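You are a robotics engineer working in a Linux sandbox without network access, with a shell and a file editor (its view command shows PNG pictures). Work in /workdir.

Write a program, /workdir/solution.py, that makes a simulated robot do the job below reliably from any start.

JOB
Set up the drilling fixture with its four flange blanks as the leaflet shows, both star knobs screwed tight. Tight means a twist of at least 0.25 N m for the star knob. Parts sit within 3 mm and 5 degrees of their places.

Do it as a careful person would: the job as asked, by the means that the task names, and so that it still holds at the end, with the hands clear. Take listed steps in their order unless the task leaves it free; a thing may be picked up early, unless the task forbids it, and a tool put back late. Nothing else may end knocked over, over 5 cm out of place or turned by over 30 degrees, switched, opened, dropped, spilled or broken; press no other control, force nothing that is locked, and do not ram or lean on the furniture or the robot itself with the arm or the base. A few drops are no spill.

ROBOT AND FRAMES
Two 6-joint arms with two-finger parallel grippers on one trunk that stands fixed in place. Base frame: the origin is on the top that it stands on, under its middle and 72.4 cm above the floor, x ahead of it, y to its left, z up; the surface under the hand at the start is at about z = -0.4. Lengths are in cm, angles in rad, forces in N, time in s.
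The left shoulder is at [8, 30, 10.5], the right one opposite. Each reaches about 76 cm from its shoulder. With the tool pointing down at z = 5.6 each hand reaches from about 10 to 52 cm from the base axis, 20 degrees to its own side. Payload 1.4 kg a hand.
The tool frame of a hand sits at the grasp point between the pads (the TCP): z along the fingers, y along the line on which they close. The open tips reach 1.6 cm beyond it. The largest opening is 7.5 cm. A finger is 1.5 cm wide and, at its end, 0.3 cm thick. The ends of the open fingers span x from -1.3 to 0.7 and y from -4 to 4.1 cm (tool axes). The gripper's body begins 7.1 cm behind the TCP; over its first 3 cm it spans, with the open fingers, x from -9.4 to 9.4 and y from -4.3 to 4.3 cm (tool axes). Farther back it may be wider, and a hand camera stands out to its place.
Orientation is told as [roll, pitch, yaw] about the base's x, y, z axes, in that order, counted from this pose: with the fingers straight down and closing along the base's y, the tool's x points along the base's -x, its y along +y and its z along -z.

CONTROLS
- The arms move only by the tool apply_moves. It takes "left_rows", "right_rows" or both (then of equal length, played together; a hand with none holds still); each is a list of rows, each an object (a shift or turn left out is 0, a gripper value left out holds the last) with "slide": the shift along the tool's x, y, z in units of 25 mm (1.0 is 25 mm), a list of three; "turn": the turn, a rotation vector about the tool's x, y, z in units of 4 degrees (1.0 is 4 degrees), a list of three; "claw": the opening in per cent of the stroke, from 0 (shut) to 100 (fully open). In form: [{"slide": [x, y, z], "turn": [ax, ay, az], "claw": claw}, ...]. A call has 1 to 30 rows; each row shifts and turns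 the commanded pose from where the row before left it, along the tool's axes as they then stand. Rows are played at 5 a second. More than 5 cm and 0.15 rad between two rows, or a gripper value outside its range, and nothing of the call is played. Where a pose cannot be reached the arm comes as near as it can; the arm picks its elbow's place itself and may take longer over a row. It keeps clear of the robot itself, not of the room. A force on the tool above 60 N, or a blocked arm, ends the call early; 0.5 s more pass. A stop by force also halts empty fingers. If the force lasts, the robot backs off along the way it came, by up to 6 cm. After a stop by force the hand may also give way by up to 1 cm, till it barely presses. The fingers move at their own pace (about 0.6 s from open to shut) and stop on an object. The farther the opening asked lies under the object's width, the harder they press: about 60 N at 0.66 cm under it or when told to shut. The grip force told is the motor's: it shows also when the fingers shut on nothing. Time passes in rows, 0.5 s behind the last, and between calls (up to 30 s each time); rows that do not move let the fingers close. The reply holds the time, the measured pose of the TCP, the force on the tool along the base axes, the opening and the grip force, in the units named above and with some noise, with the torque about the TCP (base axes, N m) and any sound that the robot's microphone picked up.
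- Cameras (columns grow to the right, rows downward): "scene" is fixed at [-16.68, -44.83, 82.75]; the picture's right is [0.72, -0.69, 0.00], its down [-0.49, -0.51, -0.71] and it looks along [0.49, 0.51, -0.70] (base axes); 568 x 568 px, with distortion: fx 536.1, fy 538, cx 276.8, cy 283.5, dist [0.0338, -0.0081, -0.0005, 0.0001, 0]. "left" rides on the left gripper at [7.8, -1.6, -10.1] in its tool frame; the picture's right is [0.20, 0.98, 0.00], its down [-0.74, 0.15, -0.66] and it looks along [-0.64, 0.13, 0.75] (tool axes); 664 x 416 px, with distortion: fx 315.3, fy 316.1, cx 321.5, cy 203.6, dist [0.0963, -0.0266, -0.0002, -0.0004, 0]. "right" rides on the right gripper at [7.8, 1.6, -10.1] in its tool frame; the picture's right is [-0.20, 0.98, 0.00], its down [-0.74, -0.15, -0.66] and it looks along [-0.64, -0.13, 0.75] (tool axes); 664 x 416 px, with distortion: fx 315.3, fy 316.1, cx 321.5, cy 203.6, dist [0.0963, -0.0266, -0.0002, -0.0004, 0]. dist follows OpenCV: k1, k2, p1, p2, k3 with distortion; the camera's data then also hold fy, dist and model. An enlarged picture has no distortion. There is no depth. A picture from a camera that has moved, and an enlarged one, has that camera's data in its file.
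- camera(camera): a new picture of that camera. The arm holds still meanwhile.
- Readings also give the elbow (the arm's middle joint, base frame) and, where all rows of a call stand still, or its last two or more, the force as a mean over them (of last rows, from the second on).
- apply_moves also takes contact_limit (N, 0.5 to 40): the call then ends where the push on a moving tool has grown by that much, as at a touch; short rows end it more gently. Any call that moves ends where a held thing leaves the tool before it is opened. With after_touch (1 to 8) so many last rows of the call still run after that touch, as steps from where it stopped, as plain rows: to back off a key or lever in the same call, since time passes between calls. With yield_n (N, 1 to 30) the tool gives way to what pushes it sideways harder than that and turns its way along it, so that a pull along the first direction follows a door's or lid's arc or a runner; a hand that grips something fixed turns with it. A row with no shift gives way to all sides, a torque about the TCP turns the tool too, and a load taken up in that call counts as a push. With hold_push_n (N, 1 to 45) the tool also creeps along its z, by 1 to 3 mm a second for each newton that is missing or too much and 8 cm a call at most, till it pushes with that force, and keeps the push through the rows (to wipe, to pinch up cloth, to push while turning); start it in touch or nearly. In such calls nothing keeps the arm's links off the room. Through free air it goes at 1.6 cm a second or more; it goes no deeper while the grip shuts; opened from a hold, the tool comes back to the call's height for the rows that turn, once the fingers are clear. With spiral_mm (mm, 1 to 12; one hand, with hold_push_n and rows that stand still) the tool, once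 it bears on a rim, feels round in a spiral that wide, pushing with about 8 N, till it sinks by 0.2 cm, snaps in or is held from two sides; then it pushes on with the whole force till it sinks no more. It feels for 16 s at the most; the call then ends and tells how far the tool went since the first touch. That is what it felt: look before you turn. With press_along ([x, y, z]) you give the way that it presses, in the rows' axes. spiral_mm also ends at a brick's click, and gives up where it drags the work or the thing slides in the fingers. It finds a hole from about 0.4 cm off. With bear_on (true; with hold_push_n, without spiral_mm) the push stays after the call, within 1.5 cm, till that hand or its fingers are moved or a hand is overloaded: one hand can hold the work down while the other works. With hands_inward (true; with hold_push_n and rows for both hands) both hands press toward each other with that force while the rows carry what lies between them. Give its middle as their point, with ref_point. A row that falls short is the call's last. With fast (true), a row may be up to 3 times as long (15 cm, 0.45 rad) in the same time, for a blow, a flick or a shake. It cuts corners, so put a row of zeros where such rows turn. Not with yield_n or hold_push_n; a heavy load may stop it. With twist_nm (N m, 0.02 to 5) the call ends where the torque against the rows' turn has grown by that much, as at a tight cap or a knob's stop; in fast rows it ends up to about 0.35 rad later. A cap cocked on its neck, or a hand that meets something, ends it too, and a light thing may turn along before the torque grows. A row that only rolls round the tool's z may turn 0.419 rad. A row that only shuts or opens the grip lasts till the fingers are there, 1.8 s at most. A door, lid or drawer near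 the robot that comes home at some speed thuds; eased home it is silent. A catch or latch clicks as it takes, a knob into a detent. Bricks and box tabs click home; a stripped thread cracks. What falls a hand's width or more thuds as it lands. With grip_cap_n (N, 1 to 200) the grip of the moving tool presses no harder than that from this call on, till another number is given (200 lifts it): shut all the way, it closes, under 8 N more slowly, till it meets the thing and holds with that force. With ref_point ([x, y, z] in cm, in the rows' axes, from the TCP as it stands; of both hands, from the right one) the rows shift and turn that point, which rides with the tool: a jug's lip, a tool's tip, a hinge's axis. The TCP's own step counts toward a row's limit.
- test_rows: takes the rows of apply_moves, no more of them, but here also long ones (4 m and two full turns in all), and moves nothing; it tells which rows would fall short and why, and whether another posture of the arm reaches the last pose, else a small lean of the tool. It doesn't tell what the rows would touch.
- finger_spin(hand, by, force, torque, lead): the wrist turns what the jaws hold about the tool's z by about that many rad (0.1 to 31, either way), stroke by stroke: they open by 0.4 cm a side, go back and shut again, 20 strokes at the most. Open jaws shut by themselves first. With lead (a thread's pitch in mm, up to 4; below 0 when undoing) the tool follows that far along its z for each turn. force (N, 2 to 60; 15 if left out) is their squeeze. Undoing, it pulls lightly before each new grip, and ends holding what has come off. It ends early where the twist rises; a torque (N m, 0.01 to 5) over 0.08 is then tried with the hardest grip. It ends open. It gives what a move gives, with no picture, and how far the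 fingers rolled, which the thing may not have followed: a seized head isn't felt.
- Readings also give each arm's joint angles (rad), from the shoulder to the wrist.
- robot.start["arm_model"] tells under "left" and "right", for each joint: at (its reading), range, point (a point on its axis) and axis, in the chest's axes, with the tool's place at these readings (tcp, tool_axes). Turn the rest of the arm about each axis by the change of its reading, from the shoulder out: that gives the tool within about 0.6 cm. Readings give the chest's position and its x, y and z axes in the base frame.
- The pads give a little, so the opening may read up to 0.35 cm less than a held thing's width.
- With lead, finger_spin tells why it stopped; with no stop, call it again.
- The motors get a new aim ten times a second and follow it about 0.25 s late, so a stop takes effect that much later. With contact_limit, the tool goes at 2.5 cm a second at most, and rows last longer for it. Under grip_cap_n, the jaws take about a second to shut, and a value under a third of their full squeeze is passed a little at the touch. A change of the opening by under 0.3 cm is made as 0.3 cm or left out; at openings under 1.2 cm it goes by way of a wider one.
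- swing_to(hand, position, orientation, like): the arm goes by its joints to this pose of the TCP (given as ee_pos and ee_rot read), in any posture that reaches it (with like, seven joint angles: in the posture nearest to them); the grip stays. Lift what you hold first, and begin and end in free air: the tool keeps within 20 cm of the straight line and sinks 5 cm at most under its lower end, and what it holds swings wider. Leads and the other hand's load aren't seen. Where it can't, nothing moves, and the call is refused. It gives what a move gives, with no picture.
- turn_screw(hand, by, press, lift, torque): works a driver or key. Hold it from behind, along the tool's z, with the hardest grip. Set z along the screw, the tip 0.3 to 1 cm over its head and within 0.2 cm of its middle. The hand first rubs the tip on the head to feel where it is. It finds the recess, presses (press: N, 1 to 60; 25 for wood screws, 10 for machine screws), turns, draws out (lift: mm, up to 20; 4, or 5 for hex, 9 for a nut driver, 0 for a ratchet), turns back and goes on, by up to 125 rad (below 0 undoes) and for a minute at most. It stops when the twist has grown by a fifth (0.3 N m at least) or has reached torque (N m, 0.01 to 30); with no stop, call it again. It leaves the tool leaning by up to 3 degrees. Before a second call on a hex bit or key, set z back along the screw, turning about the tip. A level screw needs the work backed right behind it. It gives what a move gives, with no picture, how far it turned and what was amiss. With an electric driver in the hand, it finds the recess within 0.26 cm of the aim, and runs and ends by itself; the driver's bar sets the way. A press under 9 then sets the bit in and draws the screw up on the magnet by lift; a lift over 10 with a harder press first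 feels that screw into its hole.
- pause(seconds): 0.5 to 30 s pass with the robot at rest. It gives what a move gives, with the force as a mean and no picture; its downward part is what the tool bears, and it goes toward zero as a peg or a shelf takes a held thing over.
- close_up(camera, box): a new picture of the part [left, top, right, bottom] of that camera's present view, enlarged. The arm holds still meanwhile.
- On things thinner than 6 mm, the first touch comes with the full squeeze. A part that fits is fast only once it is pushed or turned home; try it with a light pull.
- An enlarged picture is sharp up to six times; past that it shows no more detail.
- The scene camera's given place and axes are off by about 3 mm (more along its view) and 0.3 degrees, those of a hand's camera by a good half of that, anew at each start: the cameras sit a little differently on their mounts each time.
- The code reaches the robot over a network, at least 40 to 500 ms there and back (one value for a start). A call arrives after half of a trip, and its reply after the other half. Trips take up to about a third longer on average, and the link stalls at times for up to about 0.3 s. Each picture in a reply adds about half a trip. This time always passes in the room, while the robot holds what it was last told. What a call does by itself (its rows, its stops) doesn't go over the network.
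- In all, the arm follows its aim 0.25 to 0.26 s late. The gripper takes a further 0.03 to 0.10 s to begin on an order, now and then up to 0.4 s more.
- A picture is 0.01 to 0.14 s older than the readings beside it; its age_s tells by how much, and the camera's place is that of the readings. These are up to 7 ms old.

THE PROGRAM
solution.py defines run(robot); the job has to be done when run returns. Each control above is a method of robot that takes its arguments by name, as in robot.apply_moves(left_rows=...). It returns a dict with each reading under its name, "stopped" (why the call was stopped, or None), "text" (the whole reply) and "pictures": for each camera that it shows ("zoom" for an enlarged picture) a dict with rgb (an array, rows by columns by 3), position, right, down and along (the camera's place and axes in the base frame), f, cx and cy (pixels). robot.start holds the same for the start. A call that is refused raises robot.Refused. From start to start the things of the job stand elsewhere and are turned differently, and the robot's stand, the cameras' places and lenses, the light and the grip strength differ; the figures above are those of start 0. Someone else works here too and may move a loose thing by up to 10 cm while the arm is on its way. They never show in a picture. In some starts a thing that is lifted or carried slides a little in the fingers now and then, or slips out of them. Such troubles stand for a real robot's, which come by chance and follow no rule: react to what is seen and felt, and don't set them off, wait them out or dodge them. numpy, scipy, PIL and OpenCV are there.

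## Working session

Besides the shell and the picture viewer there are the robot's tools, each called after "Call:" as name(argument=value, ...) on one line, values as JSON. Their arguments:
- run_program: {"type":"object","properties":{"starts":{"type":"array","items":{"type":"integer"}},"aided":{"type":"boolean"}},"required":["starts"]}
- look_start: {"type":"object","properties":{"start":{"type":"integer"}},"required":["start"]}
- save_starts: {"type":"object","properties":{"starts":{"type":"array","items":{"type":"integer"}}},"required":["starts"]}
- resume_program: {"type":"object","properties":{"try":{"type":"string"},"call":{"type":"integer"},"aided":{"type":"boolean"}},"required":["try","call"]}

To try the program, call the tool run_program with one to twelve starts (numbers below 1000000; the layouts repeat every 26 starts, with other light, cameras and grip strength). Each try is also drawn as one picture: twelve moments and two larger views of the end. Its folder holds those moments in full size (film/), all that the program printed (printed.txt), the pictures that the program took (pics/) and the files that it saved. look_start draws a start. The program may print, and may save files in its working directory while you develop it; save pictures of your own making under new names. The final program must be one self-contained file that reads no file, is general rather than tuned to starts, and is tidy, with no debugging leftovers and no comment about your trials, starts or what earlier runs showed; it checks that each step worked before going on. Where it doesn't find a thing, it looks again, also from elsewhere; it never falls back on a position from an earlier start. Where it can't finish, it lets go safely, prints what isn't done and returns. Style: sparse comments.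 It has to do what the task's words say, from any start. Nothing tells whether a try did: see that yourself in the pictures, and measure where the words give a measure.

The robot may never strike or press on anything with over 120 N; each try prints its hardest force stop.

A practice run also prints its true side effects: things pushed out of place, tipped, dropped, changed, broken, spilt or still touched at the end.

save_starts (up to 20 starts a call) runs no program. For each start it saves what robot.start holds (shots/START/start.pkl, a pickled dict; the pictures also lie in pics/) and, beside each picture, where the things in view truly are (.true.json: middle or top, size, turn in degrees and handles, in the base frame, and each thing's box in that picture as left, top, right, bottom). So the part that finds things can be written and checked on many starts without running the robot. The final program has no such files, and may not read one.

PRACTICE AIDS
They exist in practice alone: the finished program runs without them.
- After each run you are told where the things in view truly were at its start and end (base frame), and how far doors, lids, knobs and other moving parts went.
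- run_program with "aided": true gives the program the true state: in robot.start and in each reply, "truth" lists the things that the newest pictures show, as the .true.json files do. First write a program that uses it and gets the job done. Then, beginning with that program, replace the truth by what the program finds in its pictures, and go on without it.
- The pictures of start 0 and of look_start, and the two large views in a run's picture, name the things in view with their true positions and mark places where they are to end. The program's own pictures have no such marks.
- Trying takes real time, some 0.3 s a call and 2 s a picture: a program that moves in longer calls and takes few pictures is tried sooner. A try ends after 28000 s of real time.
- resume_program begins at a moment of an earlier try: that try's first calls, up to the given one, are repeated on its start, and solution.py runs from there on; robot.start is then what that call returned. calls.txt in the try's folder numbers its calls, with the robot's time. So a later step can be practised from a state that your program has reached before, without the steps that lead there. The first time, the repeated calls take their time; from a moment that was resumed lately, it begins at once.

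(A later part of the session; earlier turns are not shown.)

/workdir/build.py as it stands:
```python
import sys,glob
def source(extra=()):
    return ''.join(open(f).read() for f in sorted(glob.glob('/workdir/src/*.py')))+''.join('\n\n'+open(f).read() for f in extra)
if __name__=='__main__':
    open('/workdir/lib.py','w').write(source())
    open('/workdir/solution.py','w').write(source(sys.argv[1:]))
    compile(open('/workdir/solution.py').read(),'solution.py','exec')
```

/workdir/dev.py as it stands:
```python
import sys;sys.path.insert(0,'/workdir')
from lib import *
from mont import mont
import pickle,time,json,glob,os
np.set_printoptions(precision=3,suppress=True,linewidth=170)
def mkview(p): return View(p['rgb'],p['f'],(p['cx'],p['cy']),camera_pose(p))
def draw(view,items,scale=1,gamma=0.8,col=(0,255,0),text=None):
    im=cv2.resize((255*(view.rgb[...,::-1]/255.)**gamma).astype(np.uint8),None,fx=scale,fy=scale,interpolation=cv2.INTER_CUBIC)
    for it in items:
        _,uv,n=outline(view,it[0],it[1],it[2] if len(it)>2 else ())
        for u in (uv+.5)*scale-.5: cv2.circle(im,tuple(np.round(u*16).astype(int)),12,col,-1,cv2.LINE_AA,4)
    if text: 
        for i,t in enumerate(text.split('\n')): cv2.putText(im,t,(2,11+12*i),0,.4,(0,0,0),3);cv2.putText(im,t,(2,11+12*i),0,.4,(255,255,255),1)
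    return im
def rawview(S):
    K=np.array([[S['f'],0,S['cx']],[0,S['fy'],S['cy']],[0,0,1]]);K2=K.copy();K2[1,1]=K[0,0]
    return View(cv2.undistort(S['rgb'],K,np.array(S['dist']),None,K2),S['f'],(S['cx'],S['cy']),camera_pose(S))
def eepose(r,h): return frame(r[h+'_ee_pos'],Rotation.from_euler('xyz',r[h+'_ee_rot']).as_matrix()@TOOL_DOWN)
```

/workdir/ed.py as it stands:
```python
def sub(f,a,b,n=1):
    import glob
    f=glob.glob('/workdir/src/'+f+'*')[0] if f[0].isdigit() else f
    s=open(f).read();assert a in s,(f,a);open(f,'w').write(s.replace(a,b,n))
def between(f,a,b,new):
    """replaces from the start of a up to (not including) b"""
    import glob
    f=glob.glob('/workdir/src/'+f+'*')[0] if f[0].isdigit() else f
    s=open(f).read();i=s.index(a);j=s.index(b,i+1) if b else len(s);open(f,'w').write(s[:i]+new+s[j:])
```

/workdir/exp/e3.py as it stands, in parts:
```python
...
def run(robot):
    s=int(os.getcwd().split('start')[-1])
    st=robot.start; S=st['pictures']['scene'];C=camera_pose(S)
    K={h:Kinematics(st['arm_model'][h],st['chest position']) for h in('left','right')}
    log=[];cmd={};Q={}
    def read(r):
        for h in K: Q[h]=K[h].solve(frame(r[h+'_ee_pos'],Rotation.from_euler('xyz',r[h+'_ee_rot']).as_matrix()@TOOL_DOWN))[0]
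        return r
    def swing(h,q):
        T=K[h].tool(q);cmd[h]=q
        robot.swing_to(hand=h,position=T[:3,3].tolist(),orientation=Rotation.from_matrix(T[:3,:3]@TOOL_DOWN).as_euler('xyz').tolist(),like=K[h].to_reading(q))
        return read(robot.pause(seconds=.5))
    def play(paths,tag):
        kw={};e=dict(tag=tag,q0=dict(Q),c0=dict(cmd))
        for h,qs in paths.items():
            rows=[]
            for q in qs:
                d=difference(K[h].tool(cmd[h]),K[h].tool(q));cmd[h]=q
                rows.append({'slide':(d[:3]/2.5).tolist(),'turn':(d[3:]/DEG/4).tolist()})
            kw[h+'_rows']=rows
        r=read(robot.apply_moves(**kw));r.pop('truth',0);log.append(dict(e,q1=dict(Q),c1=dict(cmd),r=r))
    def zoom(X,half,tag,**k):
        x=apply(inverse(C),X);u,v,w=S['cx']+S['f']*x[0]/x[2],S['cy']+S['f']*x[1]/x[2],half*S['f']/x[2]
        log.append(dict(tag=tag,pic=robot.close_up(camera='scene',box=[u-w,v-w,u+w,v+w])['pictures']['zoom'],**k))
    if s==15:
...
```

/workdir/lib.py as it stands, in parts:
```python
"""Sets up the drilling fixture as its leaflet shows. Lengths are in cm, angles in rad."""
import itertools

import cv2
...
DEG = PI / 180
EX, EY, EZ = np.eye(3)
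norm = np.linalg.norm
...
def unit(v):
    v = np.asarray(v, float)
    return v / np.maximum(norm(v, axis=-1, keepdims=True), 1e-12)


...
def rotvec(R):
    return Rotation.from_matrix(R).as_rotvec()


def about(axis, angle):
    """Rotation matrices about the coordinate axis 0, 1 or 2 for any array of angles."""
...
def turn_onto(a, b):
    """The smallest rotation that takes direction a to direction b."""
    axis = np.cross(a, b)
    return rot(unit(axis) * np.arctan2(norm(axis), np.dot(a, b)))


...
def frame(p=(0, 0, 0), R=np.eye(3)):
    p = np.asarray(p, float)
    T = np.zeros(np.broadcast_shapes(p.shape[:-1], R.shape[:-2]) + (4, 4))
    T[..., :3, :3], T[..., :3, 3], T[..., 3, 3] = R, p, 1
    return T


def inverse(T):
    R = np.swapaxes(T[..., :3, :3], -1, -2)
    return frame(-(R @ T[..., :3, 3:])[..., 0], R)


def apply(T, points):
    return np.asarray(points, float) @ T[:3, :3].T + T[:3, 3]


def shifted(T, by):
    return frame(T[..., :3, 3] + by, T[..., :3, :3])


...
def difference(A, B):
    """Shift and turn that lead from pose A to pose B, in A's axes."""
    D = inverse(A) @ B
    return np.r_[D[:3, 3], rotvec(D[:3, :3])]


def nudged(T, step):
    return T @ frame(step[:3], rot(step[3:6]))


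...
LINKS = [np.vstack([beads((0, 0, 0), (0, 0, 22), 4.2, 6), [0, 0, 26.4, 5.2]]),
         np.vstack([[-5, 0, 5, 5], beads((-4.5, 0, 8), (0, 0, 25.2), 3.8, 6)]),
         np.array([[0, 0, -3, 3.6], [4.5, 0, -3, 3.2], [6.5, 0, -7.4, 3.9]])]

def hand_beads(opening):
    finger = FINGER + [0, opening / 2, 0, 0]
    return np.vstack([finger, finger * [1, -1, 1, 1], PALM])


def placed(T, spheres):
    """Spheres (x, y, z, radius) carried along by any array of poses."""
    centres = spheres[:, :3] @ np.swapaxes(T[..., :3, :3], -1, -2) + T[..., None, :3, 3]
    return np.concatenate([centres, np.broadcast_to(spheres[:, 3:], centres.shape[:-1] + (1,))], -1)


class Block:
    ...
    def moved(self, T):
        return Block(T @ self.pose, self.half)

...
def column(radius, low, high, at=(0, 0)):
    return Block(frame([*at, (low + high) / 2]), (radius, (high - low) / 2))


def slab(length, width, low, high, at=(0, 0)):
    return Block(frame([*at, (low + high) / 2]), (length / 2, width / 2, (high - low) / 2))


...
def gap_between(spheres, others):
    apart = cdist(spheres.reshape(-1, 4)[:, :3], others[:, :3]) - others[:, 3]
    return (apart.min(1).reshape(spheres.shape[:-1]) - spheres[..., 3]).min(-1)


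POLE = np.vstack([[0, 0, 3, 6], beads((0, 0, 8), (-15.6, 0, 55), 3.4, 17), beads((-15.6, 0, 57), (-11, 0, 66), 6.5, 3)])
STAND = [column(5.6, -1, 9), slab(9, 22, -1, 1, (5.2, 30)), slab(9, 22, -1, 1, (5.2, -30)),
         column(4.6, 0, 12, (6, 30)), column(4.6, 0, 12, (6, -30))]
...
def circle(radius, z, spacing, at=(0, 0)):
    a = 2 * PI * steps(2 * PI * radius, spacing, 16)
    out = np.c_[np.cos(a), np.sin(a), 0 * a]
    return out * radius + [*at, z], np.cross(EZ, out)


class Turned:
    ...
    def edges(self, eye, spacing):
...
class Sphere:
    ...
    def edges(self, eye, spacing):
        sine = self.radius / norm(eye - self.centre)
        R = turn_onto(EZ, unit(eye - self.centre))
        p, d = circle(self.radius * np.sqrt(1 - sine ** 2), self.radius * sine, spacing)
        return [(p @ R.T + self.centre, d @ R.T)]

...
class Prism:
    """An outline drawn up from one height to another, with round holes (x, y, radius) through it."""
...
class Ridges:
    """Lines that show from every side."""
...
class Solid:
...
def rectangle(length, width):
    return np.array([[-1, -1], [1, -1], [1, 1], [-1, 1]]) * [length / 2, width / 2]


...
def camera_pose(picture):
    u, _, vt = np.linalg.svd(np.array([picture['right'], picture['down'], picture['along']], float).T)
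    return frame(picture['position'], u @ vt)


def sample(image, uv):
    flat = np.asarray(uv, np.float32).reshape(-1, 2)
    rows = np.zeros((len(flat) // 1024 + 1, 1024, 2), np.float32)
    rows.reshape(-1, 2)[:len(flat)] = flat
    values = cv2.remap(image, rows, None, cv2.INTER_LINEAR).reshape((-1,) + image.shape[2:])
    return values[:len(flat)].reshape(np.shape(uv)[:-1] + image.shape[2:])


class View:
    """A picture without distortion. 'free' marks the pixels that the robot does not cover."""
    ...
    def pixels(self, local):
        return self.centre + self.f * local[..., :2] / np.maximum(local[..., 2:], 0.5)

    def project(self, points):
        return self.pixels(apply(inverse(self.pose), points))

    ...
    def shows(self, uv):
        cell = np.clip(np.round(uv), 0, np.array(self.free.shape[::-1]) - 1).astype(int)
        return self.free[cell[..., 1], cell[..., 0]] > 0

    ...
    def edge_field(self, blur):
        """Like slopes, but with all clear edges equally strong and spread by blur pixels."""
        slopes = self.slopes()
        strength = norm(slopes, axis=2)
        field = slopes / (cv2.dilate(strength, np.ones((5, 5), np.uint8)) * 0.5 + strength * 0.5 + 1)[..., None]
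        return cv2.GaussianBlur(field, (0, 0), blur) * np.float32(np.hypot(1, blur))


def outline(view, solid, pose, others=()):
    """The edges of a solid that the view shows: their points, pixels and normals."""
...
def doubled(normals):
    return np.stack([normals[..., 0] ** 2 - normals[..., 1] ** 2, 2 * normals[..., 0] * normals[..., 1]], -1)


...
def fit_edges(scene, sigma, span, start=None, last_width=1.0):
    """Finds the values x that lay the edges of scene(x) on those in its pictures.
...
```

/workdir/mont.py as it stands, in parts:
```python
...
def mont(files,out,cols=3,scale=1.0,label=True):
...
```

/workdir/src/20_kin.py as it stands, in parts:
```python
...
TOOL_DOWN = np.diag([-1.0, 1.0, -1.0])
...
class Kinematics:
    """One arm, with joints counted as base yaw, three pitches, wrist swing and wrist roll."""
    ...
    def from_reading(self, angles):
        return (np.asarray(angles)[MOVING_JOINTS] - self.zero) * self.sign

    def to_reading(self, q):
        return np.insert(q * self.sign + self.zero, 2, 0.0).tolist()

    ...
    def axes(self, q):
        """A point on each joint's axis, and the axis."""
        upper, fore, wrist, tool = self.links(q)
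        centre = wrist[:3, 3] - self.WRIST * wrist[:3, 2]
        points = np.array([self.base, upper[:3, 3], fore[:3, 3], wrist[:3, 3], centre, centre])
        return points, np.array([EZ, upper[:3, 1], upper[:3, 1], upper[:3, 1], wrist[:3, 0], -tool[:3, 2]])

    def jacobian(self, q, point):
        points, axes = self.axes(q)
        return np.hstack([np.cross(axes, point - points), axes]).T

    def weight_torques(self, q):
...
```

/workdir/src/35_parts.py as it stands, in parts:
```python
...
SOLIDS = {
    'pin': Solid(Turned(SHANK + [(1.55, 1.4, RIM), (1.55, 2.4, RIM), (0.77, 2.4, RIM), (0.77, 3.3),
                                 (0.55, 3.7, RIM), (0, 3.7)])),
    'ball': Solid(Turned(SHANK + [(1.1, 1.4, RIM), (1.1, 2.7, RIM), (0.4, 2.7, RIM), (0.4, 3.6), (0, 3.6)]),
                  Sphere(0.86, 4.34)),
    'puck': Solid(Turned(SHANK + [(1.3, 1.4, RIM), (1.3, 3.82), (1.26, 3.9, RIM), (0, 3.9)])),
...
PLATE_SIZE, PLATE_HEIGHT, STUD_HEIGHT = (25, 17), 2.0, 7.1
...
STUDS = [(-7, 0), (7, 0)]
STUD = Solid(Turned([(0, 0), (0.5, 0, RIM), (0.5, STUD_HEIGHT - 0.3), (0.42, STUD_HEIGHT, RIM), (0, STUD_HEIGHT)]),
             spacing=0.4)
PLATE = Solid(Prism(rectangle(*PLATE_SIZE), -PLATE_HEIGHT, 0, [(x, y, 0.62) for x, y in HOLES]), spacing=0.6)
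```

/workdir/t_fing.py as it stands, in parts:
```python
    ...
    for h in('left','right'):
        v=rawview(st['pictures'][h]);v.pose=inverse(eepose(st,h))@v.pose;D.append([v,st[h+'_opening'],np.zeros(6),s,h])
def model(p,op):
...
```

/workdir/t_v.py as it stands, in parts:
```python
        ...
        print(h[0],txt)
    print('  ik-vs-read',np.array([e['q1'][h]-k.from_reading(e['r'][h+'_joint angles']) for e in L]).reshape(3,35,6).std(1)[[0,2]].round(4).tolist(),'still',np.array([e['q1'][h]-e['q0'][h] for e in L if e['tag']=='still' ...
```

```bash
cd /workdir && cat >> src/35_parts.py <<'E'
PLATE.blocks.append(slab(31, 3, -PLATE_HEIGHT, -0.3))
LEAFLET = Solid(Prism(rectangle(42, 29.7) + [0, 14.85], -0.05, 0), spacing=1.0)
LEAFLET.blocks = [slab(44, 31, -1, 0.7, (0, 15.5)), slab(44, 18, -9, 0, (0, 15)), slab(44, 8, -22, 0, (0, 15))]
E
cat > src/50_room.py <<'E'


# ---------------------------------------------------------------- the room

class Trouble(Exception):
    """A step did not work."""


class Thing:
    def __init__(self, kind, pose, solid=None):
        self.kind, self.pose, self.solid = kind, pose, solid or SOLIDS[kind]

    def centre(self):
        return apply(self.pose, self.solid.middle)

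    def blocks(self):
        return [block.moved(self.pose) for block in self.solid.blocks]


def fixture(plate):
    return [Thing('plate', plate, PLATE)] + [Thing('stud', plate @ frame([*at, 0]), STUD) for at in STUDS]


def staged(view, camera, things, covers=()):
    """The things as fit_edges takes them."""
    return [(view, camera, thing.solid, thing.pose, [(t.solid, t.pose) for t in [*things, *covers] if t is not thing])
            for thing in things]


class Room:
    def __init__(self):
        self.level, self.origin, self.plate = -0.4, np.zeros(3), None
        self.furniture, self.loose, self.fitted = [], [], []

    def things(self):
        return self.furniture + self.loose + self.fitted

    def blocks(self, without=()):
        fixed = [slab(400, 400, self.level - 50, self.level)] + [block.moved(frame(self.origin)) for block in STAND]
        return fixed + [block for thing in self.things() if thing not in without for block in thing.blocks()]
E
cat > src/55_calib.py <<'E'


# ---------------------------------------------------------------- arms

class Calibration:
    """Learns where a hand truly is from where its camera is seen to be.

    The values are a shift of the base, a shift and turn of the camera on its mount and,
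    for each joint, an offset, a yield to weight and a play that follows weight or motion.
    """
    SIGMA = np.r_[[0.8] * 3, [0.15] * 3, [0.003] * 3,
                  np.array([1, 1, 2, 3, 3, 3, 0.01, 0.1, 0.3, 0.4, 0.4, 0.1,
                            0.01, 0.1, 0.1, 0.2, 0.3, 0.3, 0.1, 0.05, 0.05, 0.1, 0.3, 0.6]) * DEG]
    SCATTER = np.diag([0.06] * 3 + [0.003] * 3) ** 2

    def __init__(self, kinematics, mount):
        self.nominal, self.given_mount = kinematics, mount
        self.kinematics, self.mount = copy.copy(kinematics), mount
        self.values, self.expected = np.zeros(33), np.zeros(33)
        self.prior = np.diag(self.SIGMA ** -2.0)
        self.information = self.prior
        self.sightings = []

    def causes(self, q, heading):
        torques = self.nominal.weight_torques(q)
        return np.array([np.ones(6), torques, np.tanh(torques / 0.05), heading])

    def error(self, causes):
        return (causes * self.values[9:].reshape(4, 6)).sum(0)

    def predict(self, q, causes):
        """The camera's pose, and how it changes with the values."""
        q = q + self.error(causes)
        camera = self.kinematics.tool(q) @ self.mount
        into = np.kron(np.eye(2), camera[:3, :3].T)
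        by_joint = into @ self.kinematics.jacobian(q, camera[:3, 3])
        return camera, np.hstack([into[:, :3], np.eye(6)] + [by_joint * cause for cause in causes])

    def add_mount(self, fit):
        self.prior[3:9, 3:9] = np.linalg.inv(fit.spread)
        self.expected[3:9] = fit.x
        self.update()

    def add(self, q, heading, camera, spread):
        self.sightings.append((q, self.causes(q, heading), camera, np.linalg.inv(spread + self.SCATTER)))
        for _ in range(3 if len(self.sightings) < 4 else 1):
            self.update()

    def update(self):
        self.information, pull = self.prior.copy(), self.prior @ (self.expected - self.values)
        for q, causes, seen, weight in self.sightings:
            camera, J = self.predict(q, causes)
            self.information += J.T @ weight @ J
            pull += J.T @ weight @ difference(camera, seen)
        self.values = self.values + np.linalg.solve(self.information, pull)
        self.kinematics.base = self.nominal.base + self.values[:3]
        self.mount = nudged(self.given_mount, self.values[3:9])

    def doubt(self, q):
        """How far the camera may be off along and about its axes."""
        J = self.predict(q, self.causes(q, np.zeros(6)))[1]
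        return J @ np.linalg.solve(self.information, J.T) + self.SCATTER
E
cat > src/60_arm.py <<'E'


class Arm:
    """Joint angles are those that the robot reads; poses are the true ones."""
    STROKE = 7.5
    FRICTION = np.array([0.007, 0.016, 0.015, 0.013, 0.014, 0.011])
    WORKING = np.array([0, 0.5, 1.4, 1.2, 0, 0])

    def __init__(self, rig, name):
        start = rig.robot.start
        self.rig, self.room, self.name, self.other = rig, rig.room, name, None
        self.nominal = Kinematics(start['arm_model'][name], start['chest position'])
        self.side = np.sign(self.nominal.base[1])
        self.q, self.heading = self.nominal.from_reading(start[name + '_joint angles']), np.zeros(6)
        self.read(start)
        self.calibration = Calibration(self.nominal, inverse(self.nominal.tool(self.q)) @ camera_pose(start['pictures'][name]))
        self.true = self.calibration.kinematics
        self.command, self.claw = None, None
        self.lead = np.array([-self.FRICTION, self.FRICTION])
        self.bias = np.zeros(6)
        self.held = None

    def read(self, reply):
        q = self.nominal.from_reading(reply[self.name + '_joint angles'])
        tool = self.nominal.tool(q)
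        R = Rotation.from_euler('xyz', reply[self.name + '_ee_rot']).as_matrix() @ TOOL_DOWN
        off = np.r_[reply[self.name + '_ee_pos'] - tool[:3, 3], rotvec(R @ tool[:3, :3].T)]
        J = self.nominal.jacobian(q, tool[:3, 3])
        q = q + J.T @ np.linalg.solve(J @ J.T + np.diag([600] * 3 + [1] * 3), off)
        self.heading = np.clip(self.heading + (q - self.q) / 0.006, -1, 1)
        self.q, self.opening = q, reply[self.name + '_opening']

    def error(self, q, heading=np.zeros(6)):
        return self.calibration.error(self.calibration.causes(q, heading)) + self.bias

    def pose(self):
        return self.true.tool(self.q + self.error(self.q, self.heading))

    def solve(self, poses):
        """Rough joint angles for any array of poses, and their distance from the limits."""
        q, room = self.true.solve(poses)
        q = q - self.error(self.WORKING)
        bend = np.where(room < -0.15, room, q[..., 2] - Kinematics.FORE_BEND - 0.22)
        return q, np.minimum(np.minimum(q - self.true.low, self.true.high - q).min(-1), bend)

    def joints_for(self, pose):
        true = self.true.solve(pose)[0]
        q = true - self.error(self.q, self.heading)
        return true - self.error(q, np.clip(self.heading + (q - self.q) / 0.006, -1, 1))

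    def shape(self):
        beads_ = [hand_beads(self.opening)]
        return np.vstack(beads_ + ([carried(self.held.solid, self.held.pose)] if self.held else []))

    def spheres(self, q):
        links = self.true.links(q + self.error(self.WORKING))
        return np.concatenate([placed(T, shape) for T, shape in zip(links, LINKS + [HAND_ROUGHLY])], -2)

    def clearance(self, joints, shape, blocks):
        upper, fore, wrist, tool = self.true.links(joints + self.error(self.WORKING))
        outer = np.concatenate([placed(upper, LINKS[0][-1:]), placed(fore, LINKS[1]), placed(wrist, LINKS[2]),
                                placed(tool, shape)], -2)
        robot = np.vstack([POLE + [*self.room.origin, 0], self.other.spheres(self.other.q)])
        own = clearance(placed(inverse(upper) @ tool, shape), [column(4.5, -3, 30)])
        return np.min([clearance(outer, blocks), gap_between(outer, robot) - 0.5, own], axis=0)

    def rows_to(self, path):
        rows, last = [], self.command
        for q in path:
            tools = self.nominal.tool(np.linspace(last, q, 6))
            moves = np.array([difference(a, b) for a, b in zip(tools, tools[1:])])
            count = int(5 * max(norm(moves[:, :3], axis=1).max() / 4.6, norm(moves[:, 3:], axis=1).max() / 0.14)) + 1
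            between = np.linspace(last, q, count + 1)
            tools = self.nominal.tool(between)
            for a, b, end in zip(tools, tools[1:], between[1:]):
                d = difference(a, b)
                rows.append(({'slide': (d[:3] / 2.5).tolist(), 'turn': (d[3:] / DEG / 4).tolist()}, end))
            last = q
        return rows

    def swing(self, q):
        tool = self.nominal.tool(q)
        angles = Rotation.from_matrix(tool[:3, :3] @ TOOL_DOWN).as_euler('xyz')
        self.rig.call('swing_to', hand=self.name, position=tool[:3, 3].tolist(), orientation=angles.tolist(),
                      like=self.nominal.to_reading(q))
        self.command = q

    def play(self, path, opening=None, **options):
        """Commands the joints through the path; returns why the robot stopped early, if it did."""
        rows = self.rows_to(path)
        if opening is not None:
            rows[0][0]['claw'] = float(np.clip(100 * opening / self.STROKE, 0, 100))
        for first in range(0, len(rows), 30):
            batch = rows[first:first + 30]
            reply = self.rig.call('apply_moves', **{self.name + '_rows': [row for row, _ in batch]}, **options)
            self.command = batch[-1][1]
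            if reply['stopped']:
                self.command = self.q
                return reply['stopped']
        return None

    def led(self, path):
        """The commands that draw the joints along the path against their friction."""
        way = np.clip(np.diff(np.vstack([self.q, path]), axis=0) / 0.001, -1, 1)
        return path + self.lead.mean(0) + way * (self.lead[1] - self.lead[0]) / 2

    def route(self, goal, shape):
        """Joint waypoints to the goal that keep clear of everything."""
        blocks = self.room.blocks()
        ends = np.array([self.q, goal])
        tips = self.true.tool(ends)[:, :3, 3]
        allowed = self.clearance(ends, shape, blocks) - 0.1

        @functools.lru_cache(None)
        def is_free(a, b):
            joints = np.linspace(a, b, int(abs(np.subtract(a, b)) @ [22, 22, 16, 10, 8, 6]) + 3)[1:]
            away = cdist(self.true.tool(joints)[:, :3, 3], tips)
            needed = np.minimum((allowed + 0.15 * away).min(1), 2.0)
            return (self.clearance(joints, shape, blocks) >= needed).all()

        def retreats(q):
            raised = [q + [0, -up, fold, 0, 0, 0] for up, fold in
                      ((0, 0), (0.12, 0), (0.25, 0), (0.4, 0), (0.1, -0.3), (0.45, 0.3), (0.8, 0.6))]
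            raised.append([q[0], -0.1, 1.4, 1.3, 0, q[5]])
            return [tuple(q)] + [tuple(np.clip(r, self.true.low + 0.03, self.true.high - 0.03)) for r in raised[1:]
                                 if r[2] > 0.5]

        paths = [(tuple(self.q), a, b, tuple(goal)) for a in retreats(self.q) for b in retreats(goal)]
        for path in sorted(paths, key=lambda p: abs(np.diff(p, axis=0)).max(1).sum()):
            if all(is_free(a, b) for a, b in zip(path, path[1:])):
                return np.array([b for a, b in zip(path[:2], path[1:3]) if a != b and b != path[3]] + [goal])
        raise Trouble('no free way for the %s arm' % self.name)

    def travel(self, goal, opening=None):
        shape = self.shape() if opening is None else np.vstack([self.shape(), hand_beads(opening)])
        path = self.route(goal, shape)
        before = np.vstack([self.q, path])[-2]
        easing = goal + (before - goal) * min(0.5, 0.03 / max(abs(before - goal).max(), 1e-6))
        self.bias = np.zeros(6)
        stopped = self.play(self.led(np.vstack([path[:-1], easing, goal])), opening)
        if stopped or abs(self.q - goal).max() > 0.12:
            raise Trouble('the %s arm fell short: %s' % (self.name, stopped))

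    def viewpoints(self, point, near, far, count=300):
        """Postures from which the hand camera looks down at the point."""
        rng = self.rig.random
        bearing = np.arctan2(*(point - self.true.base)[1::-1])
        pitch, swing, roll = rng.uniform([-0.75, -0.5, -1.9], [0.45, 0.5, 1.9], (count, 3)).T
        R = about(2, bearing) @ about(1, pitch) @ about(0, swing) @ about(2, roll) @ TOOL_DOWN
        mount = self.calibration.mount
        sight = mount[:3, :3] @ unit([0, -0.33, 1])
        aims = mount[:3, 3] + rng.uniform(near, far, (count, 1)) * sight
        joints, room = self.solve(frame(point - (R @ aims[..., None])[..., 0], R))
        joints = joints[(room > 0.06) & ((R @ sight)[:, 2] < -0.62)]
        return joints[self.clearance(joints, self.shape(), self.room.blocks() + [slab(400, 400, -9, 4)]) > 2.5]

    def look(self, point=None, radius=0):
        """A picture of all that the hand camera sees, or of the surroundings of a point."""
        camera = self.pose() @ self.calibration.mount
        view = self.rig.picture(self.name, camera, point, radius)
        for piece in finger_pieces(self.opening):
            corners = view.pixels(apply(inverse(self.calibration.mount), piece))
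            cv2.fillConvexPoly(view.free, cv2.convexHull(np.round(corners).astype(np.int32)), 0)
        self.rig.mask_robot(view, [self.other])
        return view

    def calibrate_mount(self, views):
        lines = [(np.array(line) + [0, self.opening / 2, 0]) * [1, side, 1] for line in FINGER_RIDGES for side in (1, -1)]
        ridges, mount = Ridges(lines, 0.2), self.calibration.given_mount
        views = [View(view.rgb, view.f, view.centre, mount) for view in views]
        fit = fit_edges(lambda x: [(view, nudged(mount, x), ridges, np.eye(4), ()) for view in views],
                        Calibration.SIGMA[3:9], 6)
        if fit.score > 0.5:
            self.calibration.add_mount(fit)

    def sight_plate(self, view):
        """Corrects the view and the calibration by the plate that it shows."""
        things = fixture(self.room.plate)
        covers = self.room.fitted + ([Thing(self.held.kind, self.pose() @ self.held.pose)] if self.held else [])
        doubt = np.sqrt(np.diag(self.calibration.doubt(self.q)))
        camera = turned_onto(view, things) if doubt[3:].max() > 0.8 * DEG else view.pose
        span = view.f * np.clip(2.5 * doubt[3:].max(), 0.012, 0.025)
        fit = fit_edges(lambda x: staged(view, nudged(camera, x), things, covers), 5 * doubt, span)
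        if fit.score < 0.45 or fit.count < 25:
            return False
        view.pose = nudged(camera, fit.x)
        self.calibration.add(self.q, self.heading, view.pose, fit.spread)
        self.last_fit = fit
        return True

    def calibrate(self):
        views = []
        choices = list(self.viewpoints(self.room.plate[:3, 3], 22, 44, 600)[:120])
        for _ in range(12):
            if len(views) == 6 or not choices:
                break
            gains = [np.linalg.slogdet(self.calibration.doubt(q))[1] - 0.5 * abs(q - self.q).max() for q in choices]
            with contextlib.suppress(Trouble):
                self.travel(choices.pop(int(np.argmax(gains))), self.STROKE)
                view = self.look()
                if self.sight_plate(view):
                    views.append(view)
        if len(views) < 3:
            raise Trouble('the %s hand camera cannot make out the plate' % self.name)
        self.calibrate_mount(views[:3])
        return views


class Rig:
    def __init__(self, robot):
        self.robot, self.room, self.random = robot, Room(), np.random.default_rng(0)
        self.arms = [Arm(self, 'left'), Arm(self, 'right')]
        self.arms[0].other, self.arms[1].other = self.arms[::-1]
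        self.scene_pose = camera_pose(robot.start['pictures']['scene'])

    def call(self, control, **arguments):
        try:
            reply = getattr(self.robot, control)(**arguments)
        except self.robot.Refused as refusal:
            raise Trouble('%s was refused: %s' % (control, refusal))
        for arm in self.arms:
            if arm.name + '_ee_pos' in reply:
                arm.read(reply)
        return reply

    def picture(self, camera, pose, point=None, radius=0):
        whole = self.robot.start['pictures'][camera]
        size = np.array(whole['rgb'].shape[1::-1], float)
        box = np.r_[0, 0, size]
        if point is not None:
            local = apply(inverse(pose), point)
            half = np.minimum(max(whole['f'] * radius / max(local[2], 1), size[0] / 12), size / 2)
            middle = np.clip([whole['cx'], whole['cy']] + whole['f'] * local[:2] / max(local[2], 1), half, size - half)
            box = np.r_[np.ceil(middle - half), np.floor(middle + half)]
        zoom = self.call('close_up', camera=camera, box=box.tolist())['pictures']['zoom']
        return View(zoom['rgb'], zoom['f'], (zoom['cx'], zoom['cy']), pose)

    def mask_robot(self, view, arms):
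        spheres = np.vstack([POLE + [*self.room.origin, 0]] + [arm.spheres(arm.q) for arm in arms])
        for centre, radius in zip(apply(inverse(view.pose), spheres[:, :3]), spheres[:, 3] + 0.7):
            if centre[2] > 1.5 * radius:
                rim = centre + circle(radius, 0, 9)[0] @ turn_onto(EZ, unit(centre)).T
                cv2.fillConvexPoly(view.free, np.clip(view.pixels(rim), -9000, 9000).astype(np.int32), 0)

    def overlook(self, point=None, radius=0):
        view = self.picture('scene', self.scene_pose, point, radius)
        self.mask_robot(view, self.arms)
        return view

    def park(self, arm):
        """Takes the arm aside, to where it hides the least of the table."""
        spots = np.array([(x, y, 0) for x in range(8, 60, 4) for y in range(-62, 63, 4)], float)
        weights = np.exp(-((spots[:, 0] - 35) / 22) ** 2 - (spots[:, 1] / 45) ** 2)
        rays = unit(spots - self.scene_pose[:3, 3])

        def cost(q):
            spheres = arm.spheres(q)
            offsets = spheres[:, :3] - self.scene_pose[:3, 3]
            hidden = (norm(offsets, axis=1) ** 2 - (rays @ offsets.T) ** 2 < spheres[:, 3] ** 2).any(1)
            return weights @ hidden + 3 * abs(q[0])

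        arm.travel(min((np.array([arm.side * yaw, shoulder, 1.55 - shoulder, 1.3, 0, 0])
                        for yaw in (0.9, 1.3, 1.7, 2.1) for shoulder in (-0.3, 0.3)), key=cost))
E
python - <<'E'
from ed import *
sub('10','import itertools\n','import contextlib\nimport copy\nimport functools\nimport itertools\n')
sub('25','''

def hand_beads''','''HAND_ROUGHLY = np.array([[-4.4, 0, -14, 4], [-4.4, 0, -6.5, 7.8], [0, 0, -1.5, 5.6], [2, 0, -11, 2.5], [7, 0, -10.6, 3.8]])
FINGER_RIDGES = [[(0.57, 0.26, 1.6), (0.59, 0.73, -1.11), (0.62, 1.74, -3.6)],
                 [(0.57, 0.26, 1.6), (0.57, 0, 1.6), (-0.57, 0, 1.6), (-2.32, 0, -0.6), (-4.64, 0.2, -3)]]


def finger_pieces(opening):
    """Corners of convex pieces that cover the fingers and the gripper's body."""
    sections = [(1.7, -0.62, 0.33), (-1.1, -2.9, 0.84), (-4.6, -6.5, 2.45), (-7, -9.5, 2.6)]
    corners = np.array([[(x, y + opening / 2, z) for x in (0.68, rear) for y in (-0.07, thickness)]
                        for z, rear, thickness in sections])
    pieces = [np.vstack(pair) * [1, side, 1] for pair in zip(corners, corners[1:]) for side in (1, -1)]
    return pieces + [np.array(list(itertools.product((1, -9), (-6, 6), (-5.5, -8))))]


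def carried(solid, pose):
    hull = solid.hull[::len(solid.hull) // 24 + 1]
    return placed(pose, np.c_[hull, np.zeros(len(hull))])


def hand_beads''')
E
cat > src/65_find.py <<'E'


# ---------------------------------------------------------------- finding the furniture

def turned_onto(view, things):
    """The camera's pose, turned so that the edges of the things fall on those in the picture."""
    wide = View(np.zeros((1200, 1200, 1), np.uint8), view.f, (600, 600), view.pose)
    found = [(pose, outline(wide, solid, pose, others)) for _, _, solid, pose, others in staged(wide, view.pose, things)]
    points = np.vstack([apply(inverse(view.pose) @ pose, edges[0]) for pose, edges in found]).astype(np.float32)
    normals = doubled(np.vstack([edges[2] for _, edges in found])).astype(np.float32)
    field, best = view.edge_field(3), []
    for roll in np.arange(-9, 9.1, 1.5):
        turns = Rotation.from_rotvec(np.array(list(itertools.product(*[np.arange(-9, 9.1, 0.9)] * 2, [roll]))) * DEG)
        scores = (sample(field, view.pixels(points @ turns.as_matrix())) * normals).sum((1, 2))
        best.append((scores.max(), turns[int(scores.argmax())].as_matrix()))
    return view.pose @ frame(R=max(best, key=lambda pair: pair[0])[1])


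def sweep(view, solid, origin, xs, ys, turns, keep=6):
    """The poses, out of a grid round the origin, in which the solid matches the picture best."""
    field, found = view.edge_field(1.6), []
    bands = np.array_split(ys, int(np.ptp(ys) / 25) + 1)
    for R, band in itertools.product(turns, bands):
        spots = apply(origin, [(x, y, 0) for x in xs for y in band])
        pose = frame(spots.mean(0), origin[:3, :3] @ R)
        points, along = solid.edges(apply(inverse(pose), view.pose[:3, 3]))
        points, along = (v[::len(points) // 70 + 1] @ pose[:3, :3].T for v in (points, along))
        tangents = view.project(pose[:3, 3] + points + 0.01 * along) - view.project(pose[:3, 3] + points)
        uv = view.pixels(np.float32(apply(inverse(view.pose), spots))[:, None] + np.float32(points @ view.pose[:3, :3]))
        scores = -sample(field, uv).reshape(len(spots), -1) @ doubled(unit(tangents)).ravel()
        scores /= view.shows(uv).sum(1) + 0.4 * len(points)
        found.append((scores.max(), frame(spots[scores.argmax()], pose[:3, :3])))
    return [pose for _, pose in sorted(found, key=lambda pair: -pair[0])[:keep]]


def slid(pose, x):
    """The pose shifted by the first three values and turned about the vertical by the fourth."""
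    return frame(pose[:3, 3] + x[:3], about(2, x[3]) @ pose[:3, :3])


def settle_on_table(views, make, pose, height_doubt, span=4):
    fit = fit_edges(lambda x: [item for view in views for item in staged(view, view.pose, make(slid(pose, x)))],
                    [1, 1, height_doubt, 0.06], span)
    return fit, slid(pose, fit.x)


def find_plate(rig, whole):
    guesses = sweep(whole, PLATE, frame([0, 0, 1.6]), np.arange(20, 52, 0.7), np.arange(-44, 44, 0.7),
                    about(2, np.arange(-130, -49, 4) * DEG))
    tried = [settle_on_table([whole], fixture, pose, 0.6) for pose in guesses]
    for _, pose in sorted(tried, key=lambda pair: -pair[0].score * pair[0].count / (pair[0].count + 100))[:3]:
        fit, pose = settle_on_table([rig.overlook(pose[:3, 3], 17)], fixture, pose, 1.0, 6)
        if fit.score > 0.5 and fit.count > 120:
            return pose
    return None


def find_leaflet(room, views):
    origin = room.plate @ frame([0, 0, -PLATE_HEIGHT])
    guesses = sweep(views[0], LEAFLET, origin, np.arange(-22, 22, 0.8), np.arange(13, 36, 0.7),
                    about(2, np.arange(-30, 31, 2.5) * DEG) @ about(0, 60 * DEG))
    tried = [settle_on_table(views, lambda at: [Thing('leaflet', at, LEAFLET)], pose, 0.1) for pose in guesses]
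    fit, pose = max(tried, key=lambda pair: pair[0].score * pair[0].count / (pair[0].count + 60))
    return Thing('leaflet', pose, LEAFLET)
E
python build.py exp/e3.py; cat >> dev.py <<'E'
class Still:
    """Offline stand-in that crops the start pictures."""
    class Refused(Exception): pass
    def __init__(s,n): s.start=pickle.load(open(f'/workdir/shots/{n}/start.pkl','rb'))
    def close_up(s,camera,box):
        v=rawview(s.start['pictures'][camera]);l,t,r,b=map(int,box)
        return {'pictures':{'zoom':dict(rgb=v.rgb[t:b,l:r],f=v.f,cx=v.centre[0]-l,cy=v.centre[1]-t)}}
E
cat > t_b.py <<'E'
from dev import *
ims=[]
for s in range(26):
    rig=Rig(Still(s));t=time.time();w=rig.overlook();P=find_plate(rig,w);t1=time.time()
    if P is None: print(s,'no plate');ims.append(draw(w,[],.55,text=str(s)));continue
    rig.room.plate=P;L=find_leaflet(rig.room,[w]);D=inverse(P)@L.pose
    print(s,P[:3,3].round(1),round(rotvec(P[:3,:3])[2]/DEG),'leaflet',D[:2,3].round(1),round(np.arctan2(D[1,0],D[0,0])/DEG),'t',round(t1-t,1),round(time.time()-t1,1),[len(a.viewpoints(P[:3,3],22,44,600)) for a in rig.arms])
    ims.append(draw(w,[(t.solid,t.pose) for t in fixture(P)+[L]],.55,text=str(s)))
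mont(ims,'/tmp/a.png',6,1)
E
python t_b.py
```

```text
0 [33.7 10.3  2. ] -102 leaflet [-1.9 21.7] 2 t 1.1 0.3 [137, 127]
1 [ 34.5 -10.    2.3] -84 leaflet [-1.  22.8] -5 t 1.0 0.4 [112, 134]
2 [38.7  7.7  2.1] -103 leaflet [-4.7 22.1] 0 t 1.1 0.4 [147, 121]
3 [ 35.3 -13.7   2. ] -81 leaflet [ 5.  22.4] 1 t 1.0 0.4 [100, 140]
4 [33.4  5.   1.7] -91 leaflet [-3.4 22.4] -3 t 1.3 0.4 [150, 148]
5 [ 30.3 -14.2   2. ] -96 leaflet [ 2.2 23.2] -1 t 1.0 0.3 [109, 118]
6 [ 39.7 -18.3   1.1] -77 leaflet [-7.5 23.2] -1 t 1.1 0.4 [63, 161]
7 [ 36.9 -11.8   2.6] -87 leaflet [ 5.2 22.7] -2 t 1.1 0.4 [105, 133]
8 [34.5  9.3  3.1] -105 leaflet [-7.8 21.3] -1 t 1.0 0.3 [134, 114]
9 [36.2  5.9  1.5] -102 leaflet [-7.6 24. ] -4 t 1.0 0.4 [153, 141]
10 [ 36.3 -12.4   0.9] -78 leaflet [-10.2  21. ] -4 t 1.2 0.4 [111, 156]
11 [ 33.4 -23.8   1.9] -90 leaflet [-2.6 21.9] 3 t 1.0 0.3 [46, 112]
12 [ 35.  -12.4   2.3] -87 leaflet [-5.7 23.5] 3 t 1.0 0.3 [105, 133]
13 no plate
14 [ 29.6 -29.3   1.6] -95 leaflet [-2.  22.5] 2 t 1.2 0.4 [24, 82]
15 [ 35.4 -18.8   1.5] -94 leaflet [-2.4 28.1] -1 t 1.1 0.3 [74, 136]
16 [36.9 19.9  2.7] -100 leaflet [-0.2 21.4] -1 t 1.0 0.3 [128, 60]
17 [ 39.5 -13.5   1.7] -75 leaflet [-2.3 21.9] -9 t 1.1 0.5 [91, 153]
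18 [ 38.8 -20.4   2.2] -83 leaflet [ 0.6 24.7] -1 t 1.0 0.3 [52, 134]
19 no plate
20 [ 36.9 -19.9   2.5] -87 leaflet [-3.5 22. ] 1 t 1.1 0.4 [56, 127]
21 [38.7  6.4  1.9] -102 leaflet [-5.  20.6] -6 t 1.0 0.4 [146, 128]
22 [ 34.5 -23.    2.1] -82 leaflet [-6.5 22.1] -3 t 1.1 0.4 [46, 121]
23 [ 35.8 -20.7   1.1] -84 leaflet [-4.2 20.8] -4 t 1.1 0.4 [60, 143]
24 no plate
25 [ 36.7 -24.1   1.6] -90 leaflet [-4.9 24.3] 0 t 1.0 0.3 [35, 136]
```

View /tmp/a.png

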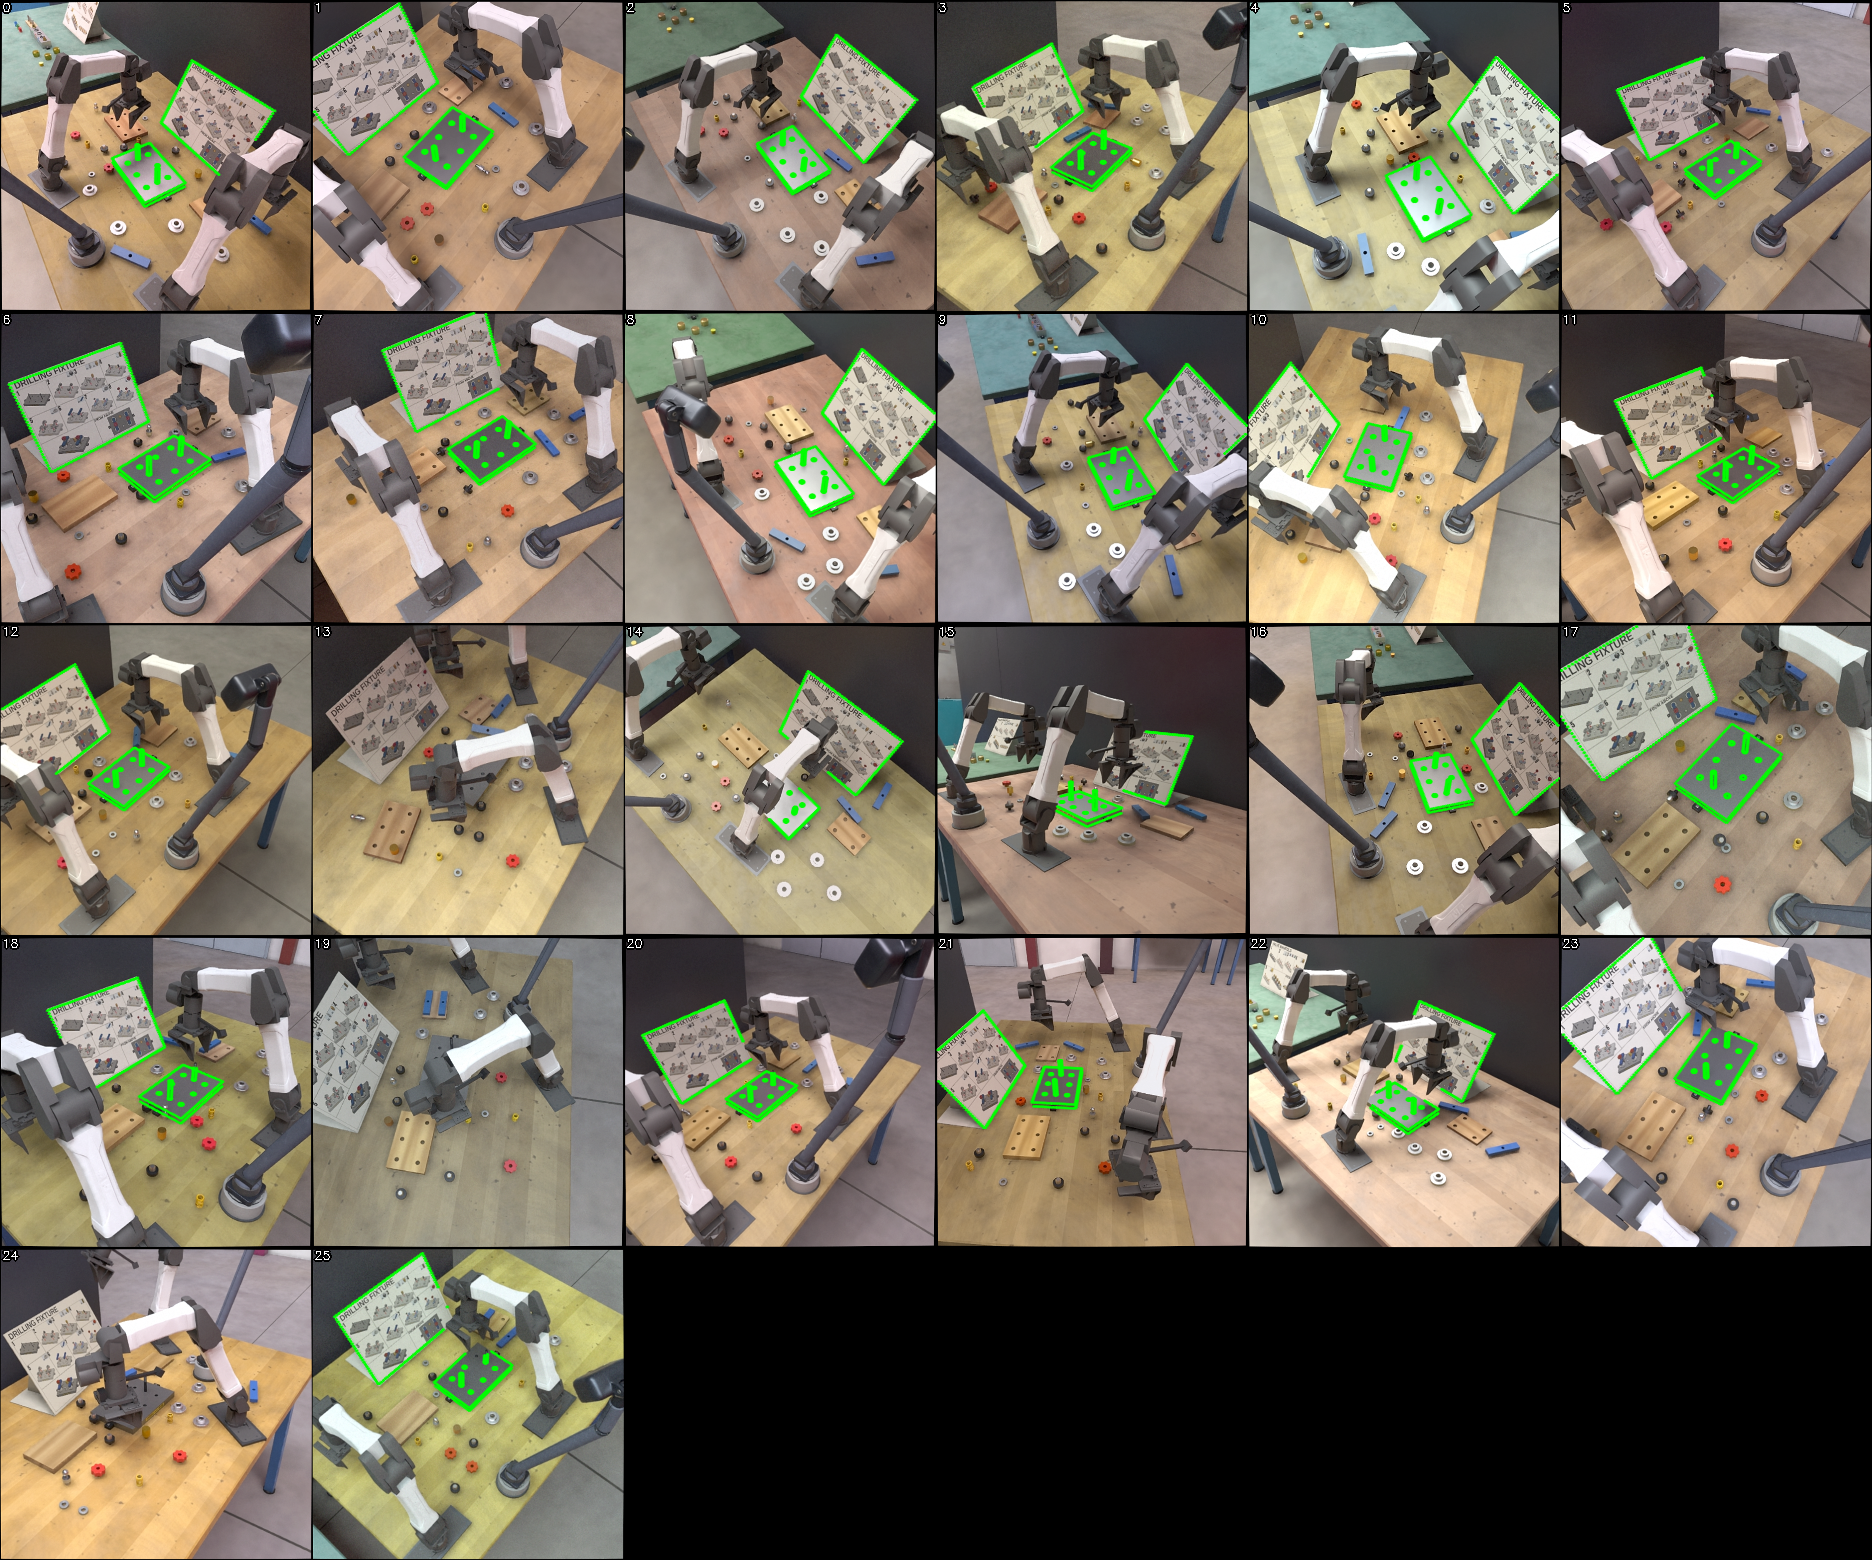

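```bash
cd /workdir && cat > exp/e4.py <<'E'
import pickle, time, os, traceback
def run(robot):
    cv2.setNumThreads(1)
    log=[];t0=time.time()
    try: go(robot,log)
    except Exception: print(traceback.format_exc()[-700:])
    pickle.dump(log,open('log.pkl','wb'));print('real',round(time.time()-t0))
def go(robot,log):
    rig=Rig(robot);room=rig.room
    for a in rig.arms: a.swing(a.q+[0,-.1,0,0,0,0]);rig.park(a)
    w=rig.overlook();room.plate=find_plate(rig,w);room.level=room.plate[2,3]-2
    room.furniture=fixture(room.plate)+[find_leaflet(room,[w])]
    arms=sorted(rig.arms,key=lambda a:-norm(a.true.base-room.plate[:3,3]))
    for a in arms:
        a.calibrate();log.append(dict(tag='cal',h=a.name,S=list(a.calibration.sightings),v=a.calibration.values,res=[difference(a.calibration.predict(q,c)[0],s) for q,c,s,_ in a.calibration.sightings]))
        if a is arms[0]: rig.park(a)
    hole=apply(room.plate,[0,-4.5,0]);bearing=np.arctan2(*(hole-a.true.base)[1::-1])
    T=frame(hole+[0,0,5.5],about(2,bearing)@about(1,-.1)@TOOL_DOWN)
    a.travel(a.joints_for(shifted(T,[0,0,6])),3)
    a.play(a.led(np.array([a.joints_for(shifted(T,[0,0,z])) for z in(4,2,1,0)])))
    C0=None
    def rec(tag,pic=True,**k):
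        e=dict(tag=tag,q=a.q,c=a.command,**k)
        if pic:
            v=a.look();f=fit_edges(lambda x:staged(v,nudged(v.pose,x),fixture(room.plate)),[.5]*3+[.03]*3,6)
            e.update(C=nudged(v.pose,f.x),x=f.x,score=f.score,n=f.count,sp=np.sqrt(np.diag(f.spread)),qt=a.true.solve(nudged(v.pose,f.x)@inverse(a.calibration.mount))[0])
        log.append(e)
    c0=a.q.copy()
    for s in [0,1,2,3,4,5,6,7,6,4,2,1,0,-1,-2,-3,-2,0,2,3,4,5]:
        a.play([c0+s*.005*np.array([.6,-1,1,1,1,1])]);rec('stair')
    rng=np.random.default_rng(1)
    for mode in('dither','ramp','lead'):
        for i in range(10):
            g=c0+rng.uniform(-.008,.008,6);q0=a.q
            if mode=='dither': a.play([g+a.FRICTION*(-1)**k*m for k,m in enumerate(np.linspace(2.2,.6,12))]+[g])
            if mode=='ramp': a.play([g+a.FRICTION*np.array([1,-1,1,1,1,1])*m for m in(-2,-2,-.5,.4,.8,1,1)])
            if mode=='lead': a.play(list(a.led(np.array([g])))*2)
            rec(mode,pic=False,g=g,q0=q0)
    T=shifted(T,apply(room.plate,[0,0,0])-hole)
    a.play(a.led(np.array([a.joints_for(T)])),0)
    for lim in(3,8):
        a.play(a.led(np.array([a.joints_for(shifted(T,[0,0,z])) for z in(2,0)])));rec('before',pic=False);cb=a.command
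        rows=a.rows_to(a.led(np.array([a.joints_for(shifted(T,[0,0,-z])) for z in np.arange(1,7)])))
        r=rig.call('apply_moves',**{a.name+'_rows':[x for x,_ in rows]},contact_limit=lim);a.command=a.q
        print(r['stopped'],[k for k in r if 'left' not in k and 'right' not in k],r[a.name+'_contact_force'],'tip',(apply(a.pose(),[.5,0,1.6])[2]-hole[2]).round(2));rec('stop',pic=False,text=r['text'])
        a.play(a.led(np.array([a.joints_for(shifted(T,[0,0,2]))])));a.play([cb]);rec('after',pic=False)
        a.swing(cb+[0,-.05,0,0,0,0])
E
python build.py exp/e4.py
```

```text
(no output)
```

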